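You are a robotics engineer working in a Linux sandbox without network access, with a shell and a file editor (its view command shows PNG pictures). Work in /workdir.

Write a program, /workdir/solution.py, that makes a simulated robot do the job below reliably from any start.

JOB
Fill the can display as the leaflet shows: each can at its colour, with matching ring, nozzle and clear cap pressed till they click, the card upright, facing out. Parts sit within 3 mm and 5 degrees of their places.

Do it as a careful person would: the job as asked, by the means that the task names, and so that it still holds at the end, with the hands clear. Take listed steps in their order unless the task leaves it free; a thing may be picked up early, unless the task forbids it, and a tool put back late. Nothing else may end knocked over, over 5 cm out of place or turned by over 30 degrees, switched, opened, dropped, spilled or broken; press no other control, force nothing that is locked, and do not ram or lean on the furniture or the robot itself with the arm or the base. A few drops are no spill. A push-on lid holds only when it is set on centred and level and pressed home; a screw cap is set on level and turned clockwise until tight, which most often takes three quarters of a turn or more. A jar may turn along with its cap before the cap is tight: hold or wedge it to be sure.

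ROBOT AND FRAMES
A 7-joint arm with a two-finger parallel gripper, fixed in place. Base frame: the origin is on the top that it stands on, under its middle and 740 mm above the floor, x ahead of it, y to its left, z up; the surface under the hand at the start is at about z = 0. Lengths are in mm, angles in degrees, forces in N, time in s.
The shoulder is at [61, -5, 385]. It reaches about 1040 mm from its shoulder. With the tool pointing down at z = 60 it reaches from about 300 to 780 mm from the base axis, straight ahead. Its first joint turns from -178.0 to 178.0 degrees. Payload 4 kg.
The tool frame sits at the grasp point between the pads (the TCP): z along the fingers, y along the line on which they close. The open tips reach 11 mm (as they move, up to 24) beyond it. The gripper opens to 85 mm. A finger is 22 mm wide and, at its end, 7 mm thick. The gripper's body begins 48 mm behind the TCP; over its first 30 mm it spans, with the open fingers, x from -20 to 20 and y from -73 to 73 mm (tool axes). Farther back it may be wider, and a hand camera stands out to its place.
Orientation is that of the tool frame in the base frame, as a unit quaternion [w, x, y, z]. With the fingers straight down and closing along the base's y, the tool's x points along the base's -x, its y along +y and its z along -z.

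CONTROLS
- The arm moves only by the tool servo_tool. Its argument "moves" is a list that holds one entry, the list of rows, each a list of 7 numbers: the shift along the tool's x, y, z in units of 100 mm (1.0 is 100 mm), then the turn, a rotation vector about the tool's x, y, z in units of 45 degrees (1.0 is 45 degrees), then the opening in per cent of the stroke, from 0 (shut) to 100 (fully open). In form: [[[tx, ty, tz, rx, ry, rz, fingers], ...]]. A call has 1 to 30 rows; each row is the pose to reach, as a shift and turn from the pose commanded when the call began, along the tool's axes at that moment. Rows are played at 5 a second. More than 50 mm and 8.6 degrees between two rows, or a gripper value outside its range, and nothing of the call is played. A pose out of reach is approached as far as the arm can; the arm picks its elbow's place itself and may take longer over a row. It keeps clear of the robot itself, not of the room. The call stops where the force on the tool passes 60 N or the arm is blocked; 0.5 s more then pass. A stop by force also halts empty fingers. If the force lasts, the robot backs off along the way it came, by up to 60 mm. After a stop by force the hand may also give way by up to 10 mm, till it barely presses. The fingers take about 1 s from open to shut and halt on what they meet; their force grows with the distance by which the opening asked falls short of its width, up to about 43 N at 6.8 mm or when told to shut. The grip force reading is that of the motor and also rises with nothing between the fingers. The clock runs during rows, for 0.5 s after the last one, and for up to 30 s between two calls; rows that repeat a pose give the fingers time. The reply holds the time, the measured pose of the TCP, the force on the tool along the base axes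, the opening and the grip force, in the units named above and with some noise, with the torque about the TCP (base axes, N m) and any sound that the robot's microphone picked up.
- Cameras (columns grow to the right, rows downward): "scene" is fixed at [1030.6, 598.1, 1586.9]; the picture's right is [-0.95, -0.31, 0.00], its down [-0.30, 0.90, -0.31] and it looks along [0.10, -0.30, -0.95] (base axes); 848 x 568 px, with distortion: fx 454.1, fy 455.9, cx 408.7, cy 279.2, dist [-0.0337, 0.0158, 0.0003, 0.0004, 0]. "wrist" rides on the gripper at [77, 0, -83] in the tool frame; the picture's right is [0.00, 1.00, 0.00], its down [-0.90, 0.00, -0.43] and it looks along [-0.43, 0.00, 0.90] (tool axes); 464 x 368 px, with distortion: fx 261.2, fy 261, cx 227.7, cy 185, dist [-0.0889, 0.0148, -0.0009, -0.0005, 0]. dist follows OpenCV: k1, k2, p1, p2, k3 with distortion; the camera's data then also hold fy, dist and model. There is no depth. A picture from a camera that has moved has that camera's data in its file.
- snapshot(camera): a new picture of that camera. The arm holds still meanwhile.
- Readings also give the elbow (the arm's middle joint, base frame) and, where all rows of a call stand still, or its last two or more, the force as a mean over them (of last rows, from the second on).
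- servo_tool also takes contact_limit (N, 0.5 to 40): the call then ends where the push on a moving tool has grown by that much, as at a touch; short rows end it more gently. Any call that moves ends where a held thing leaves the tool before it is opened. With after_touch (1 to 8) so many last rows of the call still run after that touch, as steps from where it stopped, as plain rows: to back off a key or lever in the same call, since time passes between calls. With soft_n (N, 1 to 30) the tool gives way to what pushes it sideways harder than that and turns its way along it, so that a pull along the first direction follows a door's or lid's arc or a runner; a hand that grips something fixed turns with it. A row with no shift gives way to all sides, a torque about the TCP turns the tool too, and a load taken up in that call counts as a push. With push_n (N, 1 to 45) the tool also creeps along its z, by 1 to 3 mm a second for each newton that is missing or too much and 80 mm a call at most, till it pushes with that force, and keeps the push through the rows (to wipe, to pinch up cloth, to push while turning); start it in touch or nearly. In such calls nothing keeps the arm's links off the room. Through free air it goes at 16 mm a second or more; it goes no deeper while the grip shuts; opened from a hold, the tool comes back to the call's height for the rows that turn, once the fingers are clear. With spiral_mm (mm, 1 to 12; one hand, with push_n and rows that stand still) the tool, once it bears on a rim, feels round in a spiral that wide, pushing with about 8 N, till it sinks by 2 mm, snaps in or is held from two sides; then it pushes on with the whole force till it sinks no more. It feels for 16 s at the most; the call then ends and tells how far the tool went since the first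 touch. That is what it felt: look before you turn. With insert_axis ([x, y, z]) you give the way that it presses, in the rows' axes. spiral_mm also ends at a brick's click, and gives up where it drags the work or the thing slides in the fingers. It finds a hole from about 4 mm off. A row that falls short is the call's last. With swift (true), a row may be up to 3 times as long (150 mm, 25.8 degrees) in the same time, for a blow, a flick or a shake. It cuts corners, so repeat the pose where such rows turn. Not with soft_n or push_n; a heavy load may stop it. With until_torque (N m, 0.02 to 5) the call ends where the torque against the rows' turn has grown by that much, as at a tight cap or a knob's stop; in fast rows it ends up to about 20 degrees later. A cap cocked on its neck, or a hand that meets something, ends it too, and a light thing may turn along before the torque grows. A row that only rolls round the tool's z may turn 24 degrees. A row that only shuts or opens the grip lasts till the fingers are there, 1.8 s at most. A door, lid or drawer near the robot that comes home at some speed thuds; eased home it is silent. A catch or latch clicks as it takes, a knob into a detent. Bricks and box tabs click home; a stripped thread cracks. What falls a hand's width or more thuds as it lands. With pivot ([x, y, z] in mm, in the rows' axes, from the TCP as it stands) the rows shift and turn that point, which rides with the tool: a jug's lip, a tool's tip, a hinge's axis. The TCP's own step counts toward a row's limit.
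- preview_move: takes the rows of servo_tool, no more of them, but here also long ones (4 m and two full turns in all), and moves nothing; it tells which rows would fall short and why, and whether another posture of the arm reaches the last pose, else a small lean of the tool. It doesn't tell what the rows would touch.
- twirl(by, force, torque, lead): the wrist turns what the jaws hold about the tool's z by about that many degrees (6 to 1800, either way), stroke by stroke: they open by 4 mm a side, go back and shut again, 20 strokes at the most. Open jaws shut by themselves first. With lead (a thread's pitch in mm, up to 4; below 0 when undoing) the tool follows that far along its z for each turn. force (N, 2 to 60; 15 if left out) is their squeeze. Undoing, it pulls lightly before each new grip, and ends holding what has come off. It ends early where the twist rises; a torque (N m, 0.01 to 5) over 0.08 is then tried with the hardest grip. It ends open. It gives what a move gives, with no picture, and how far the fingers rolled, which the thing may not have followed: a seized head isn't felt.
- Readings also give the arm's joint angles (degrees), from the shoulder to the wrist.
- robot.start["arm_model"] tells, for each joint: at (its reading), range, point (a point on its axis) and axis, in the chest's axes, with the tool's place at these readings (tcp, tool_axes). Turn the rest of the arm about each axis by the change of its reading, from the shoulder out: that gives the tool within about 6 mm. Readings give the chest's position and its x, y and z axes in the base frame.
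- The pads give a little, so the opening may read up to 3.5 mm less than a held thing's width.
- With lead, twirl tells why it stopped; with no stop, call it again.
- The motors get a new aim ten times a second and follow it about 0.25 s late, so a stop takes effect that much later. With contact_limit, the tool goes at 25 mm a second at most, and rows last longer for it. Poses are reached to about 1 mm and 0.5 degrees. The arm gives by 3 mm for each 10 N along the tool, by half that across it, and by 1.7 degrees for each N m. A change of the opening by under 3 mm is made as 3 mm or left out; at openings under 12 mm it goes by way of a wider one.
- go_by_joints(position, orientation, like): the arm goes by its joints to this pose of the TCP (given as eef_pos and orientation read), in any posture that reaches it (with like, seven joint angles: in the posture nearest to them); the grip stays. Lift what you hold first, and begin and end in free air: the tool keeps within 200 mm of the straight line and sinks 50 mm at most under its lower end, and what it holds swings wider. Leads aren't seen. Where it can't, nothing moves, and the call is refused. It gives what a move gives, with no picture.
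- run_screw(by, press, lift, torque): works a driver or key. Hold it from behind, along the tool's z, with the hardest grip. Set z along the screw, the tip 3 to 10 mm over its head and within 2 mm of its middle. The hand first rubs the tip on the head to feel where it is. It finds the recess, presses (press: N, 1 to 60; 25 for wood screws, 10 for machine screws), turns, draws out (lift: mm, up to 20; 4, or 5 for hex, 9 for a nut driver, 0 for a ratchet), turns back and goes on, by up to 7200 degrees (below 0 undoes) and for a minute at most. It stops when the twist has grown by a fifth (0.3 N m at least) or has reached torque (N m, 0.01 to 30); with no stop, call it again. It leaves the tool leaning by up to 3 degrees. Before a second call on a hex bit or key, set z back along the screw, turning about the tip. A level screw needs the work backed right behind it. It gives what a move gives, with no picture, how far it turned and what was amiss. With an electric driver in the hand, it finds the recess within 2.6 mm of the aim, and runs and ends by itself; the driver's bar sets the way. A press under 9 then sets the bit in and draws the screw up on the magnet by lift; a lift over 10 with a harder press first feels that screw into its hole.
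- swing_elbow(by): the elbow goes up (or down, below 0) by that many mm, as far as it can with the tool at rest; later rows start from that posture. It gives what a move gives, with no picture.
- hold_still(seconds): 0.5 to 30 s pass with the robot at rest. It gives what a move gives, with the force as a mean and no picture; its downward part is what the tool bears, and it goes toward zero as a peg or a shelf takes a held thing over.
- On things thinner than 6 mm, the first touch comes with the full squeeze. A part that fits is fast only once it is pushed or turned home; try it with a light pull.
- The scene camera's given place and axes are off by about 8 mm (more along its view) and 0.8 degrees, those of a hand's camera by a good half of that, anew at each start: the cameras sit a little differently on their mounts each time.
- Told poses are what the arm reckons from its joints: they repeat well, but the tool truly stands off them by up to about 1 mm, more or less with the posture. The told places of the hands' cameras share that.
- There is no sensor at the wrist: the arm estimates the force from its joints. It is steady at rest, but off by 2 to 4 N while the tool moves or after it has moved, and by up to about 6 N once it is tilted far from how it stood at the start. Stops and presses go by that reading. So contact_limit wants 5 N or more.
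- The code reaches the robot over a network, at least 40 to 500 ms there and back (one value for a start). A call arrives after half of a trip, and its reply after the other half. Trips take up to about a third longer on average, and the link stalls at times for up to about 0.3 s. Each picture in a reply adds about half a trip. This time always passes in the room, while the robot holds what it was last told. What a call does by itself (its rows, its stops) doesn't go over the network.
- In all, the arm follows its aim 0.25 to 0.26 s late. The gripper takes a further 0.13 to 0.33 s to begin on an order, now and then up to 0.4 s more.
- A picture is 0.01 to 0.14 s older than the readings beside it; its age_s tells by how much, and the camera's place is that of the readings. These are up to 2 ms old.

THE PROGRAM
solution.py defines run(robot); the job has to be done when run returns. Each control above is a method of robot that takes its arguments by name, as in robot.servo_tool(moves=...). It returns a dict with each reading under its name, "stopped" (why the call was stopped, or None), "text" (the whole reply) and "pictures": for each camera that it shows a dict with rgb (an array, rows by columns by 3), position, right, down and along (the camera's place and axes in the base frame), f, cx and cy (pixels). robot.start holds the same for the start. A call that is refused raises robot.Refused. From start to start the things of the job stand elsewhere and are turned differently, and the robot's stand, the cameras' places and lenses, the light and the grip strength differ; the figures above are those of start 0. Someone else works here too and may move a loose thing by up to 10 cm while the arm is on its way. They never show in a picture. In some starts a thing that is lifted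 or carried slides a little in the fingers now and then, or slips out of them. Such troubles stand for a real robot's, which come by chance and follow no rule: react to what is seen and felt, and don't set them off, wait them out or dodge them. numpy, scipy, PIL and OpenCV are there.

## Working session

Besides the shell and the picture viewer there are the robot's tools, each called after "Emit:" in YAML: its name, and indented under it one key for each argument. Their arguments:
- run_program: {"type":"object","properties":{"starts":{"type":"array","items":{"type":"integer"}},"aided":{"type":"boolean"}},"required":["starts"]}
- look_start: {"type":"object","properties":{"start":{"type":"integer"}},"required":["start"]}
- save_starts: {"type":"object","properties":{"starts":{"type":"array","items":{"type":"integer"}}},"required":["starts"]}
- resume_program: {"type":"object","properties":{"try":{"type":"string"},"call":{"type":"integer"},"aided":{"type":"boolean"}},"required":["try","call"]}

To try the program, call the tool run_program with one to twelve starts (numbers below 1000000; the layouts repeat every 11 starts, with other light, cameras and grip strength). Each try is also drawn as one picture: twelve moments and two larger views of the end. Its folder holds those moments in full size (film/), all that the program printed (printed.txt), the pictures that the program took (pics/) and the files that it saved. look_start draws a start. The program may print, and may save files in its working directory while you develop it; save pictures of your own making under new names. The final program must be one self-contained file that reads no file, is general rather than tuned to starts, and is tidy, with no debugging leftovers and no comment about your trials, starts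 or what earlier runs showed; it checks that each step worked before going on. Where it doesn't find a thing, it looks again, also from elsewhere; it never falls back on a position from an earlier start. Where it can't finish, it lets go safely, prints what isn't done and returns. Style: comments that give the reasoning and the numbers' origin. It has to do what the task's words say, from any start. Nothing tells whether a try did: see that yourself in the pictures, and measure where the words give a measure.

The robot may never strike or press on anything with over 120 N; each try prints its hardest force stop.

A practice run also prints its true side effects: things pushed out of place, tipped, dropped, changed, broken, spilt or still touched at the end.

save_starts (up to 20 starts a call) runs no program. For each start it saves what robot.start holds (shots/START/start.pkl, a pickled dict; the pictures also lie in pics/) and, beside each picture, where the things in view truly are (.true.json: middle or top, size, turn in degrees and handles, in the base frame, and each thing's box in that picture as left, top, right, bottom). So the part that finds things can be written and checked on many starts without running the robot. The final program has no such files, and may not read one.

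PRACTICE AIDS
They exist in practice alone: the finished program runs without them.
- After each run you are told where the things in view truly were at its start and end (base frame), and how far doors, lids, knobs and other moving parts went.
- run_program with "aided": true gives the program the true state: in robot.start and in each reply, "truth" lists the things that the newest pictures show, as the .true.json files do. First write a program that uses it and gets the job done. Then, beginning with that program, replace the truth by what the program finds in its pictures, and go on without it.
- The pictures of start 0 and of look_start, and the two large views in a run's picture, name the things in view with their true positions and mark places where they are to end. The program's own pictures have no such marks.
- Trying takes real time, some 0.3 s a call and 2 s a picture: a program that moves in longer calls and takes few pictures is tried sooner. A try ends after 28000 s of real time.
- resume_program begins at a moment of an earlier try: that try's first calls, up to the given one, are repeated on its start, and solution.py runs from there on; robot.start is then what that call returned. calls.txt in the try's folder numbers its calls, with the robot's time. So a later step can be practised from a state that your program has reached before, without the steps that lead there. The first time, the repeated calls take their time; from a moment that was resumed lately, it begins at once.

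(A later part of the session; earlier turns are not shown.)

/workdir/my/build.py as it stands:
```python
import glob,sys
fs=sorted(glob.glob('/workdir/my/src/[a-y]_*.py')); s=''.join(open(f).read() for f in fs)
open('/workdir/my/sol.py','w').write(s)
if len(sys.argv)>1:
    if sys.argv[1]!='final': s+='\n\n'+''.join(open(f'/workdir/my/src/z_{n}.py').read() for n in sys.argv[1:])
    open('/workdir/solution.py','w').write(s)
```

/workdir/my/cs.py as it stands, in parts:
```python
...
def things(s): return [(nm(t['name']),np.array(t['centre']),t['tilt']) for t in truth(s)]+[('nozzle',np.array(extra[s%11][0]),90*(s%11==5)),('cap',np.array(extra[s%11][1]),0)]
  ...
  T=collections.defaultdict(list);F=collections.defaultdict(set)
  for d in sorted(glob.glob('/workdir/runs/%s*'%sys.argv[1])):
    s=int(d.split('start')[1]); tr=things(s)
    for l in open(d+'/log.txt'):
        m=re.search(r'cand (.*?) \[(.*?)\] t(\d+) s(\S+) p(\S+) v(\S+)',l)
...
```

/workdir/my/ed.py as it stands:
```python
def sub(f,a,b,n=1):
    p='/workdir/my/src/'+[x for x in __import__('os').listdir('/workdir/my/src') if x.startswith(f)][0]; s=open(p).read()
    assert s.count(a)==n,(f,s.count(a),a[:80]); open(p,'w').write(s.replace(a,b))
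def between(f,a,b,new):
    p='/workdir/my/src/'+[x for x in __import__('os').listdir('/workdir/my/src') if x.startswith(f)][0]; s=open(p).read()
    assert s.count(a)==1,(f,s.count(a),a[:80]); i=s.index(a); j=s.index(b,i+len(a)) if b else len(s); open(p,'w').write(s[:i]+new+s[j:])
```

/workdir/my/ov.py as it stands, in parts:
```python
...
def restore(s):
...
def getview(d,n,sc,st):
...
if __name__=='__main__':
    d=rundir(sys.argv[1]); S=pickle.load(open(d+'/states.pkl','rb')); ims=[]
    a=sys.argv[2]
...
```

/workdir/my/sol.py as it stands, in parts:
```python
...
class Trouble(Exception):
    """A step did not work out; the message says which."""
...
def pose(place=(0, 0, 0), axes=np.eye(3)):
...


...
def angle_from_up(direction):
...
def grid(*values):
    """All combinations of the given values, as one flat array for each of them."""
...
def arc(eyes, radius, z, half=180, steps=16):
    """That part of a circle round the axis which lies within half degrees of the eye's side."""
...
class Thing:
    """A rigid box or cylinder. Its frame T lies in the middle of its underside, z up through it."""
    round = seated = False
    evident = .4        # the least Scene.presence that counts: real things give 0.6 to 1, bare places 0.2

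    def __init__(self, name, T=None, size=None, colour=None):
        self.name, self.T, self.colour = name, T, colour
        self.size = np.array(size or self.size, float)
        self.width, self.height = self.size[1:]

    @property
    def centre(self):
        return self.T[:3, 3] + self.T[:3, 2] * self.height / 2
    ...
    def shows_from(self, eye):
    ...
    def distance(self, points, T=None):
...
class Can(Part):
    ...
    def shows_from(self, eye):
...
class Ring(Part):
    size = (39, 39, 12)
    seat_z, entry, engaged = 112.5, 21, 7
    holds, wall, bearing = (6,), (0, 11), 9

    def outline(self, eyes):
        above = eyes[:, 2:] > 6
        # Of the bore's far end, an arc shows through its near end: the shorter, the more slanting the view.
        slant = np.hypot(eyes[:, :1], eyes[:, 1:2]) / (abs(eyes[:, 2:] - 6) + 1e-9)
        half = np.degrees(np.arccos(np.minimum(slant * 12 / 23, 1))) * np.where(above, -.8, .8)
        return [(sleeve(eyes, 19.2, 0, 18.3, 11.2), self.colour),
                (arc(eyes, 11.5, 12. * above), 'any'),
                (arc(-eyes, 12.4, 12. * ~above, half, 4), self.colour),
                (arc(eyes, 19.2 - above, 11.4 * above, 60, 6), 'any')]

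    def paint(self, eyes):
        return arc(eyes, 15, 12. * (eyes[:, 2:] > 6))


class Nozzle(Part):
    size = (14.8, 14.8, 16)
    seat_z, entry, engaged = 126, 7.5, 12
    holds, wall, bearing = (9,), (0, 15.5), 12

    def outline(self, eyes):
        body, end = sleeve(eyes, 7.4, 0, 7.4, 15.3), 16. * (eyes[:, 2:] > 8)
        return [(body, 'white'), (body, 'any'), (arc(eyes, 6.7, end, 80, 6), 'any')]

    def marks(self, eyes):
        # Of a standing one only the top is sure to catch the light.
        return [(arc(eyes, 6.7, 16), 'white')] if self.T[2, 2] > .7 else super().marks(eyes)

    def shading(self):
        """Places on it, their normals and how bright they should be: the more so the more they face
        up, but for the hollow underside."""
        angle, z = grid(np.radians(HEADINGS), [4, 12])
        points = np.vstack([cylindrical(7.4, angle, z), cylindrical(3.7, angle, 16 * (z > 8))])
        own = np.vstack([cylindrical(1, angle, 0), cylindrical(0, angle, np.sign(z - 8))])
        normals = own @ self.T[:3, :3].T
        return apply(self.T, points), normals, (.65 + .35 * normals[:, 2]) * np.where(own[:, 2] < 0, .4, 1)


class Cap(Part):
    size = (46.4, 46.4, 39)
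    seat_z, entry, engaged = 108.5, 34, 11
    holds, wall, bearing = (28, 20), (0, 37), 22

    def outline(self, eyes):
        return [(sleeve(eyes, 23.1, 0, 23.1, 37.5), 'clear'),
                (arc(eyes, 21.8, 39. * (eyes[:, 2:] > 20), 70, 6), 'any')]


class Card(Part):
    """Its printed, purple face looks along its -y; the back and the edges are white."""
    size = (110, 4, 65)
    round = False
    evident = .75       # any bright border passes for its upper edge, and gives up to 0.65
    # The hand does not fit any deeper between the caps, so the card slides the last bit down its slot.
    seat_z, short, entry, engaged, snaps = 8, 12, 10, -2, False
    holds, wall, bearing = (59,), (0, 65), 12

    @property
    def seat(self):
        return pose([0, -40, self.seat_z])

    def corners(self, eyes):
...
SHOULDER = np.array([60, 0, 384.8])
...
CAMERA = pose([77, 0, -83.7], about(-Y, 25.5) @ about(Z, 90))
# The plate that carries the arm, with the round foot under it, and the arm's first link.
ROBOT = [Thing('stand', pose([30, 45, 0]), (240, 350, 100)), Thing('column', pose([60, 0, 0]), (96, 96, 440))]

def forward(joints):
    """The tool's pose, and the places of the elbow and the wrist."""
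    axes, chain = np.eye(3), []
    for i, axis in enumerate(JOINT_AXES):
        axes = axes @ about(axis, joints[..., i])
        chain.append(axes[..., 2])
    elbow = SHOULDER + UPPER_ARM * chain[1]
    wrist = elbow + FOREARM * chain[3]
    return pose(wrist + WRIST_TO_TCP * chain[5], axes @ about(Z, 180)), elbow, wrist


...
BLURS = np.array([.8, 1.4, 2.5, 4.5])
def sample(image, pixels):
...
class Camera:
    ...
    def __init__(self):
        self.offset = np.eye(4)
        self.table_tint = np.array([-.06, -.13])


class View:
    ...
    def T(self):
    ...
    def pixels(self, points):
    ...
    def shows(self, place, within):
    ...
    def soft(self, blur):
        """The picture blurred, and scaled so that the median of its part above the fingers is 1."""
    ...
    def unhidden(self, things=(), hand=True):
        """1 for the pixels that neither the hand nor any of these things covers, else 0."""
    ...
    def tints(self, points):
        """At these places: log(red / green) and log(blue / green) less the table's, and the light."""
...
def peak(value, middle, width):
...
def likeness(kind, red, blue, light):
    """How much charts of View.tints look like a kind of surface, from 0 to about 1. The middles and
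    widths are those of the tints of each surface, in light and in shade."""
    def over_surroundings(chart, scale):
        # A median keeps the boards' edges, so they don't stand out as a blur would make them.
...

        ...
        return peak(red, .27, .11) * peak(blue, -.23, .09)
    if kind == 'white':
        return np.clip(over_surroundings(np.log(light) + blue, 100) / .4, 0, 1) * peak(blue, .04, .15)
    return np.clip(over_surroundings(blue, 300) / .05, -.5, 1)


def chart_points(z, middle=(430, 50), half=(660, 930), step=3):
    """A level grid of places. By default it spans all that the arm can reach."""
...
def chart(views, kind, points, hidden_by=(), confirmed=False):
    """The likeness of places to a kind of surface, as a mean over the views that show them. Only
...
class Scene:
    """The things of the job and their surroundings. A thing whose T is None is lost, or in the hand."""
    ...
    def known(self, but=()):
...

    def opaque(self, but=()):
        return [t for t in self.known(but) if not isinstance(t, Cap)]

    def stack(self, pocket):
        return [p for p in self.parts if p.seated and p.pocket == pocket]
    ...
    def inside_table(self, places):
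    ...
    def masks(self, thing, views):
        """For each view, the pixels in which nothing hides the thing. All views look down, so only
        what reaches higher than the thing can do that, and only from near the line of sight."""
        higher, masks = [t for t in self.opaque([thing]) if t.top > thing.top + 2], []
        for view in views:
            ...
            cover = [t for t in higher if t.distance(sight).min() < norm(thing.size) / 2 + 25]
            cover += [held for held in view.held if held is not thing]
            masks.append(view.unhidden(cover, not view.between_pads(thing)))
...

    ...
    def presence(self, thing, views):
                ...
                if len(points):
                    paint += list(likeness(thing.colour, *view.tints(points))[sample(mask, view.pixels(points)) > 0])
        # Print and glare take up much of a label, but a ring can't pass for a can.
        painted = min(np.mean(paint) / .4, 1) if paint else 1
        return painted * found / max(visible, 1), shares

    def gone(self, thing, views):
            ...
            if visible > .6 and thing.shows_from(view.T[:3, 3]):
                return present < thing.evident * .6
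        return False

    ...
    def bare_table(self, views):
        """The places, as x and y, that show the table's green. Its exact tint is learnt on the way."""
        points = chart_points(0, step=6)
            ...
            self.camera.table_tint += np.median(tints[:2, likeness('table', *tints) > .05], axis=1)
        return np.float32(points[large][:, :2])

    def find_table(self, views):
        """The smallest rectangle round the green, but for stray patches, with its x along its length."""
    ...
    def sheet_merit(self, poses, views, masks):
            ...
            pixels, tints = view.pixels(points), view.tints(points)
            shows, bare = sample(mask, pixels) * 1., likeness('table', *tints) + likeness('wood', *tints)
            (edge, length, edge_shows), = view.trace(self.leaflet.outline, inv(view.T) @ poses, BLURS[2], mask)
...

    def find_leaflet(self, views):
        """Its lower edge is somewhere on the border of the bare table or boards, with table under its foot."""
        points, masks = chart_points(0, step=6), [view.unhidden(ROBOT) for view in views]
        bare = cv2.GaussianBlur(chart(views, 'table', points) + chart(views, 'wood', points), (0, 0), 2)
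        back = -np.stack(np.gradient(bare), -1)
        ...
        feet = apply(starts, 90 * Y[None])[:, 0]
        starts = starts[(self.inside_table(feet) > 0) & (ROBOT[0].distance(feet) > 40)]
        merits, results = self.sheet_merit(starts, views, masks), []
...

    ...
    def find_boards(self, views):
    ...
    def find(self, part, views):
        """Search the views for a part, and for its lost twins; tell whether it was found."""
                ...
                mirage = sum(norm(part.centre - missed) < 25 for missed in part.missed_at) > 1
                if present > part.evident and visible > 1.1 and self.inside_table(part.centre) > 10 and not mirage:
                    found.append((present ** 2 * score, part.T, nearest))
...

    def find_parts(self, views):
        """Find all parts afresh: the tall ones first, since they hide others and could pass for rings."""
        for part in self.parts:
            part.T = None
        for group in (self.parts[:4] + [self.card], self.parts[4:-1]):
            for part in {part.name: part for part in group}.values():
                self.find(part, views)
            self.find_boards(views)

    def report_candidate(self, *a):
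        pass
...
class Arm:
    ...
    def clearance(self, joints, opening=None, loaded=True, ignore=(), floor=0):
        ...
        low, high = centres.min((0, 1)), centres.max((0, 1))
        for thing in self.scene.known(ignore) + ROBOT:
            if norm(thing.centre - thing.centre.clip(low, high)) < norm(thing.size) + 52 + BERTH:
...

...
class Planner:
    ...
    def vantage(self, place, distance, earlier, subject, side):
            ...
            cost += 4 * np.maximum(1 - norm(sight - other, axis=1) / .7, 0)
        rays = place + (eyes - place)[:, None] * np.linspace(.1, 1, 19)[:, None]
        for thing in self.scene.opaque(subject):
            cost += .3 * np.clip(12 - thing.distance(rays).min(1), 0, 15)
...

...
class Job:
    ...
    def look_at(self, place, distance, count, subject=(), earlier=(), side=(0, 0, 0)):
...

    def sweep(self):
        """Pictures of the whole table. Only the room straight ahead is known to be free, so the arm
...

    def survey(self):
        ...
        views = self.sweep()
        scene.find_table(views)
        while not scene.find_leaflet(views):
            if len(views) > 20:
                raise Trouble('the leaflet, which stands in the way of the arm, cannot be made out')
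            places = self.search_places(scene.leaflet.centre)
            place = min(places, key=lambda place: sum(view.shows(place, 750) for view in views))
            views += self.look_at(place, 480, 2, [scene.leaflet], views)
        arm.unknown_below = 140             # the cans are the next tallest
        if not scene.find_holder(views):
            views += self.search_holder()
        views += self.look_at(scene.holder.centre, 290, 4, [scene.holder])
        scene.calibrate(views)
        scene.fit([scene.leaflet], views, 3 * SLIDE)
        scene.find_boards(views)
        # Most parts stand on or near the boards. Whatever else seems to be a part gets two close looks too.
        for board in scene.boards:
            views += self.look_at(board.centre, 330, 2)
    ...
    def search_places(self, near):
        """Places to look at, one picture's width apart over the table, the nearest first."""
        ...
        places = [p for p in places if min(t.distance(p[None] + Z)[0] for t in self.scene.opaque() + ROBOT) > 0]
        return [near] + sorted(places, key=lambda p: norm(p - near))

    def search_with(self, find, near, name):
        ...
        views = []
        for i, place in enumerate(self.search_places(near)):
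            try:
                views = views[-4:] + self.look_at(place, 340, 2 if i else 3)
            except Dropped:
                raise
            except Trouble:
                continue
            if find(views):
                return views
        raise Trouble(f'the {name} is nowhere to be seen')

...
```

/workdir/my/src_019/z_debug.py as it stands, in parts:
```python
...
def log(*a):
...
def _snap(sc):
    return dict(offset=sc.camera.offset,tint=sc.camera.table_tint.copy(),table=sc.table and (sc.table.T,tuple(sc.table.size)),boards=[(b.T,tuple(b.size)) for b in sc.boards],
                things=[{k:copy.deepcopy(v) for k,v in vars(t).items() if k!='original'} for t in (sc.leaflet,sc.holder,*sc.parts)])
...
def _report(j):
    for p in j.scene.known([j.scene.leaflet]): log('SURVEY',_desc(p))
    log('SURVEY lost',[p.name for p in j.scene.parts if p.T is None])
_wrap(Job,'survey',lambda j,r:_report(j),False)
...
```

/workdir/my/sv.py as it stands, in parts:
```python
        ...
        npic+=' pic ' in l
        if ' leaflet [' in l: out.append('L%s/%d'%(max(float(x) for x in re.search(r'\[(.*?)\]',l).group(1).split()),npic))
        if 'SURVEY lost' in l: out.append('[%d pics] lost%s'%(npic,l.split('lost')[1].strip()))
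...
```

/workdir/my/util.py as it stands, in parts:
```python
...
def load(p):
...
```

```bash
cd /workdir/my; cat > e9.py <<'E'
from ed import *
between('c','# The plate that carries the arm','\n\n\ndef forward','''# The plate that carries the arm, the foot under it and the arm's first link, as the wrist camera shows them.
ROBOT = [Thing('plate', pose([15, 47, 68]), (214, 340, 37)), Thing('foot', pose(), (224, 224, 68)),
         Thing('column', pose([60, 0, 0]), (96, 96, 440))]''')
sub('e','''    def opaque(self, but=()):
        return [t for t in self.known(but) if not isinstance(t, Cap)]

''','')
between('e','        """For each view, the pixels in which nothing hides the thing.','            cover += [held','''        """For each view, the pixels in which nothing hides the thing. All views look down, so only what
        is higher than the thing, or about as high and nearer, can do that, and only near the line of sight."""
        others, masks = [(t, t.top) for t in self.known([thing])], []
        centre, top = thing.centre, thing.top
        for view in views:
            eye = view.T[:3, 3]
            cover = [t for t, height in others
                     if height > (centre[2] if norm((t.centre - eye)[:2]) < norm((centre - eye)[:2]) - 20 else top + 2)
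                     and t.distance(np.linspace(centre, eye, 30)).min() < norm(thing.size) / 2 + 25]
''')
sub('e','self.opaque(','self.known(',4)
sub('g','self.scene.opaque(','self.scene.known(')
sub('h','self.scene.opaque(','self.scene.known(')
sub('e','(ROBOT[0].distance(feet) > 40)','(ROBOT[0].distance(feet + 80 * Z) > 60)')
# tint
sub('d','''        self.table_tint = np.array([-.06, -.13])
''','''        self.table_tint = None

    def learn_tint(self, views):
        """The table's green is the commonest of the tints that a colour cast can make of it. A cast
        trades red for blue, but hardly changes their sum."""
        rgb = np.vstack([view.soft(BLURS[2])[view.unhidden() > 0] * view.level + 8 for view in views])
        rgb = rgb[(rgb.mean(1) > 50) & (rgb.max(1) < 240)]
        counts, edges, _ = np.histogram2d(*np.log(rgb[:, ::2] / rgb[:, 1:2]).T, np.linspace(-.4, .4, 161))
        red, blue = grid(*[(edges[1:] + edges[:-1]) / 2] * 2)
        likely = peak(red + blue, -.18, .05) * peak(red - blue, .07, .15)
        best = (cv2.GaussianBlur(counts, (0, 0), 3).ravel() * likely).argmax()
        self.table_tint = np.array([red[best], blue[best]])
''')
between('e','''        """The places, as x and y, that show the table's green.''','        return np.float32(points[large]','''        """The places, as x and y, that show the table's green."""
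        self.camera.learn_tint(views)
        points = chart_points(0, step=6)
        green = cv2.blur(chart(views, 'table', points), (3, 3))
        _, labels, stats, _ = cv2.connectedComponentsWithStats(np.uint8(green > .25))
        large = np.isin(labels, 1 + np.flatnonzero(stats[1:, cv2.CC_STAT_AREA] > 400))
        if not large.any():
            raise Trouble('the table is not in view')
''')
sub('z_debug',"tint=sc.camera.table_tint.copy()","tint=copy.copy(sc.camera.table_tint)")
# bare share
sub('d','''    if kind == 'white':
        return np.clip(over''','''    if kind == 'bare':
        return likeness('table', red, blue, light) + likeness('wood', red, blue, light)
    if kind == 'white':
        return np.clip(over''')
sub('e',"likeness('table', *tints) + likeness('wood', *tints)","likeness('bare', *tints)")
sub('e',"chart(views, 'table', points) + chart(views, 'wood', points)","chart(views, 'bare', points)")
sub('e','''                    paint += list(likeness(thing.colour, *view.tints(points))[sample(mask, view.pixels(points)) > 0])
        # Print and glare take up much of a label, but a ring can't pass for a can.
        painted = min(np.mean(paint) / .4, 1) if paint else 1
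''','''                    tints = np.array(view.tints(points))[:, sample(mask, view.pixels(points)) > 0]
                    paint += list(likeness(thing.colour, *tints) - likeness('bare', *tints))
        # Print and glare take up much of a label, but a ring and some wood can't pass for a can.
        painted = np.clip(np.mean(paint) / .35, 0, 1) if paint else 1
''')
sub('b','''        return arc(eyes, 15, 12. * (eyes[:, 2:] > 6))
''','''        """The top may be blown out by the light; the wall shows only from the side."""
        top, wall = arc(eyes, 15, 12. * (eyes[:, 2:] > 6), steps=8), arc(eyes, 18.7, 5, 60, 8)
        return np.hstack([top, wall]) if norm(eyes[0, :2]) > .5 * abs(eyes[0, 2]) else top
''')
between('e','        for group in (self.parts[:4]','            self.find_boards(views)\n\n    def report','''        for kinds in ((Can, Card), (Ring, Cap, Nozzle)):
            for part in {part.name: part for kind in kinds for part in self.parts if isinstance(part, kind)}.values():
                self.find(part, views)
''')
sub('e','''        """Find all parts afresh: the tall ones first, since they hide others and could pass for rings."""''',
'''        """Find all parts afresh, each kind before those that it could pass for: a can for a ring, a blue
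        ring for a cap, the glare on a cap for a nozzle."""''')
E
python e9.py; cat t7.py
```

```text
from t12 import *
def one(a):
    run,n=a; s=int(run.split('start')[1]); t0=time.time()
    sc,vs=survey(run,n); t1=time.time(); sc.find_parts(vs)
    print(run,'%.0f %.0f'%(t1-t0,time.time()-t1),[p.name for p in sc.parts if p.T is None],errs(sc,s),[(p.name,p.centre.round().tolist(),round(angle_from_up(p.T[:3,2]))) for p in sc.parts[8:16] if p.T is not None and min(norm(p.centre-t['centre']) for t in truth(s))>20],flush=True)
if __name__=='__main__':
    from multiprocessing import Pool
    L=[(f'015_start{s}',17) for s in (0,5,1,7)]+[(f'008_start{s}',8) for s in range(11)]
    if sys.argv[1:]: L=[(a,int(sys.argv[1])) for a in sys.argv[2:]]
    with Pool(2) as P: P.map(one,L,1)
```

```bash
cd /workdir/my; cat > e10.py <<'E'
from ed import *
sub('b',"    evident = .4        # the least Scene.presence that counts: real things give 0.6 to 1, bare places 0.2\n",
"    # The least Scene.presence that counts. Real things give 0.6 to 1 and bare places 0.2; the plainer a\n    # thing's outline, the more it gets from the edges of other things.\n    evident = .4\n")
sub('b',"    size = (39, 39, 12)\n","    size, evident = (39, 39, 12), .5\n")
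sub('b',"    size = (14.8, 14.8, 16)\n","    size, evident = (14.8, 14.8, 16), .55\n")
sub('b',"    size = (46.4, 46.4, 39)\n","    size, evident = (46.4, 46.4, 39), .6\n")
sub('b',"""    size = (110, 4, 65)
    round = False
    evident = .75       # any bright border passes for its upper edge, and gives up to 0.65
""","""    size, evident, round = (110, 4, 65), .75, False
""")
sub('e','thing.evident * .6','thing.evident / 2')
sub('e','self.inside_table(part.centre) > 10 and','self.inside_table(part.centre) > 20 and')
sub('g','''        rays = place + (eyes''','''        if len(subject) == 1:
            cost += [3 * (not subject[0].shows_from(eye)) for eye in eyes]
        rays = place + (eyes''')
sub('h','''        scene.find_table(views)
        while not scene.find_leaflet(views):
            if len(views) > 20:
                raise Trouble('the leaflet, which stands in the way of the arm, cannot be made out')
            places = self.search_places(scene.leaflet.centre)
            place = min(places, key=lambda place: sum(view.shows(place, 750) for view in views))
            views += self.look_at(place, 480, 2, [scene.leaflet], views)
        arm.unknown_below = 140             # the cans are the next tallest
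''','''        scene.find_table(views)
        for _ in range(4):
            count, found = len(views), scene.find_leaflet(views)
            if not found:
                views += self.glance(scene.leaflet.centre, 480, 2, [scene.leaflet], views)
            for place in self.search_places(arm.T[:3, 3]):
                if sum(view.shows(place, 750) for view in views) < 2:
                    views += self.glance(place, 480, 1, earlier=views)
            if len(views) > count:
                scene.find_table(views)
            if found:
                break
        else:
            raise Trouble('the leaflet, which stands in the way of the arm, cannot be made out')
        arm.unknown_below = 140             # the cans are the next tallest
''')
sub('h','''        return [near] + sorted(places, key=lambda p: norm(p - near))''','''        return sorted(places, key=lambda p: norm(p - near))''')
sub('h','''        for i, place in enumerate(self.search_places(near)):
            try:
                views = views[-4:] + self.look_at(place, 340, 2 if i else 3)
            except Dropped:
                raise
            except Trouble:
                continue
            if find(views):
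                return views
''','''        for i, place in enumerate([near] + self.search_places(near)):
            fresh = self.glance(place, 340, 2 if i else 3)
            views = views[-4:] + fresh
            if fresh and find(views):
                return views
''')
sub('h','''    def sweep(self):''','''    def glance(self, *how, **more):
        """Like look_at, but a place that is out of the camera's reach just gives no pictures."""
        try:
            return self.look_at(*how, **more)
        except Dropped:
            raise
        except Trouble:
            return []

    def sweep(self):''')
E
python e10.py; cat > t39.py <<'E'
# replay find_parts on survey views
from ov import *
from cs import things
import re
def one(d):
    S=pickle.load(open(d+'/states.pkl','rb')); s=int(d.split('start')[1])
    L=open(d+'/log.txt').read().split('\n')
    last=[int(l.split()[0]) for l in L if ' find [' in l]
    if not last: return
    end=[int(l.split()[0]) for l in L if 'SURVEY lost' in l][0]
    last=last[0] if 'first' in sys.argv else end
    sc=restore(S[min(n for n in S if n>last)]); vs=[getview(d,n,sc,S[n]) for n in sorted(S) if n<=last]; sc.camera.learn_tint(vs)
    tr=things(s); out=[]
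    def rep(self,p,place,score,pr,vi):
        e=min(norm(p.centre-x) for n,x,_ in tr if n==p.name)
        if vi>1.1 and (e<6 and pr<p.evident+.2 or e>25 and pr>p.evident-.12): out.append('%s%s %s t%.0f p%.2f'%('T ' if e<6 else 'F ',p.name,p.centre.round().astype(int),angle_from_up(p.T[:3,2]),pr))
    Scene.report_candidate=rep
    t0=time.time(); sc.find_parts(vs)
    bad=[]
    for n,x,t in tr:
        c=[p for p in sc.known() if p.name==n]
        if n in('holder',) or 'leaflet' in n or 'board' in n: continue
        if not c: bad.append(n+' MISSING'); continue
        p=min(c,key=lambda p:norm(p.centre-x))
        if norm(p.centre-x)>5: bad.append('%s %s'%(n,(p.centre-x).round()))
    places=chart_points(0,step=220).reshape(-1,3); places=places[(sc.inside_table(places)>20)&(norm(places-SHOULDER*X,axis=1)<950)]
    places=[p for p in places if min(t.distance(p[None]+Z)[0] for t in [sc.leaflet]+ROBOT)>0]
    ns=[int(l.split()[0]) for l in L if ' leaflet [' in l]
    few=[p[:2].astype(int).tolist() for p in places if ns and sum(v.shows(p,750) for v in vs if v.n<=ns[0])<2]
    print(s,'%ds %dv'%(time.time()-t0,len(vs)),'BAD',bad,'|',out,'few',few,flush=True)
if __name__=='__main__':
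    from multiprocessing import Pool
    with Pool(2) as P: P.map(one,sorted(glob.glob('/workdir/runs/%s*'%sys.argv[1])),1)
E
time python t39.py "01[89]" first
```

```text
23 20s 13v BAD [] | ['F yellow can [416 106  68] t16 p0.32', 'T card [909 -89  40] t0 p0.90', 'F nozzle [924  62   1] t90 p0.48'] few [[-10, 220], [210, -220], [430, -440], [650, -660], [650, -440], [870, -440], [870, -220]]
16 20s 13v BAD [] | ['T card [895 -50  41] t0 p0.92', 'F card [872 -29  40] t0 p0.72', 'T card [895 -50  41] t0 p0.92', 'F cap [341 116  23] t99 p0.69', 'T nozzle [323 134   9] t90 p0.68', 'F nozzle [ 78 351   0] t90 p0.44'] few [[-10, 220], [210, -220], [430, -440], [650, -660], [650, -440], [870, -440], [870, -220]]
24 20s 13v BAD [] | ['T card [899 -73  40] t0 p0.91', 'F card [873 -43  41] t0 p0.68'] few [[-10, 220], [210, -220], [430, -440], [650, -660], [650, -440], [870, -440], [870, -220]]
25 22s 15v BAD [] | ['T card [768  36  41] t0 p0.91', 'F card [740  67  41] t0 p0.69'] few [[-230, 220], [210, -220], [650, -440], [870, -220]]
27 20s 13v BAD [] | ['T card [896 -50  40] t0 p0.93', 'F card [874 -31  40] t0 p0.75', 'T cap [244 146  19] t2 p0.77', 'F cap [341 119  31] t12 p0.75'] few [[-10, 220], [210, -220], [430, -440], [650, -660], [650, -440], [870, -440], [870, -220]]
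28 22s 14v BAD [] | ['F red can [-219  960   23] t82 p0.59', 'T green can [272 139  72] t1 p0.59', 'T blue can [353 143  68] t3 p0.55', 'T card [445  43  41] t0 p0.91', 'F cap [506 596  25] t90 p0.55', 'F nozzle [ 131 -278   10] t90 p0.46'] few [[-10, -220], [-10, 880], [210, -220]]
29 22s 14v BAD [] | ['F red can [-220  965   22] t80 p0.65', 'T card [441  48  40] t0 p0.91', 'F cap [319 -54  23] t92 p0.54', 'F cap [185 556  30] t85 p0.50', 'F nozzle [ 121 -283    9] t0 p0.45'] few [[-10, -220], [-10, 880], [210, -220]]
30 21s 13v BAD [] | ['T card [868 -51  40] t0 p0.89'] few [[-10, 220], [210, -220], [650, -660], [650, -440], [870, -440], [870, -220]]
31 21s 14v BAD [] | ['T card [838 -19  40] t0 p0.93', 'F card [-232  188   33] t0 p0.73', 'F card [807  11  41] t0 p0.66', 'T cap [219 176  21] t1 p0.78', 'T cap [393 470  30] t7 p0.79', 'T cap [393 470  30] t8 p0.79'] few [[210, -220], [650, -440], [870, -220]]
32 18s 11v BAD ['yellow can MISSING'] | ['F nozzle [  13 -194    6] t0 p0.57'] few [[-230, 0], [-10, -220], [-10, 220], [210, -440], [210, -220], [210, 440], [430, -220], [430, 660]]multiprocessing.pool.RemoteTraceback: 
"""
Traceback (most recent call last):
  File "/workdir/my/t39.py", line 10, in one
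    end=[int(l.split()[0]) for l in L if 'SURVEY lost' in l][0]
        ~~~~~~~~~~~~~~~~~~~~~~~~~~~~~~~~~~~~~~~~~~~~~~~~~~~~^^^
IndexError: list index out of range
"""

The above exception was the direct cause of the following exception:

Traceback (most recent call last):
  File "/workdir/my/t39.py", line 33, in <module>
    with Pool(2) as P: P.map(one,sorted(glob.glob('/workdir/runs/%s*'%sys.argv[1])),1)
                       ~~~~~^^^^^^^^^^^^^^^^^^^^^^^^^^^^^^^^^^^^^^^^^^^^^^^^^^^^^^^^^^
IndexError: list index out of range

real	1m49.228s
user	3m31.942s
sys	0m1.988s
```

```bash
cd /workdir/my; echo full > mode.txt; python build.py debug; python -m pyflakes sol.py 2>/dev/null; python - <<'E'
import ast;ast.parse(open('/workdir/solution.py').read());print('ok')
E
grep -n "def glance" -A9 sol.py | head -12; grep -n "def survey" -A24 sol.py
```

```text
ok
1517:    def glance(self, *how, **more):
1518-        """Like look_at, but a place that is out of the camera's reach just gives no pictures."""
1519-        try:
1520-            return self.look_at(*how, **more)
1521-        except Dropped:
1522-            raise
1523-        except Trouble:
1524-            return []
1525-
1526-    def sweep(self):
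1542:    def survey(self):
1543-        scene, arm = self.scene, self.arm
1544-        arm.fingers(STROKE)
1545-        views = self.sweep()
1546-        scene.find_table(views)
1547-        for _ in range(4):
1548-            count, found = len(views), scene.find_leaflet(views)
1549-            if not found:
1550-                views += self.glance(scene.leaflet.centre, 480, 2, [scene.leaflet], views)
1551-            for place in self.search_places(arm.T[:3, 3]):
1552-                if sum(view.shows(place, 750) for view in views) < 2:
1553-                    views += self.glance(place, 480, 1, earlier=views)
1554-            if len(views) > count:
1555-                scene.find_table(views)
1556-            if found:
1557-                break
1558-        else:
1559-            raise Trouble('the leaflet, which stands in the way of the arm, cannot be made out')
1560-        arm.unknown_below = 140             # the cans are the next tallest
1561-        if not scene.find_holder(views):
1562-            views += self.search_holder()
1563-        views += self.look_at(scene.holder.centre, 290, 4, [scene.holder])
1564-        scene.calibrate(views)
1565-        scene.fit([scene.leaflet], views, 3 * SLIDE)
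1566-        scene.find_boards(views)
```

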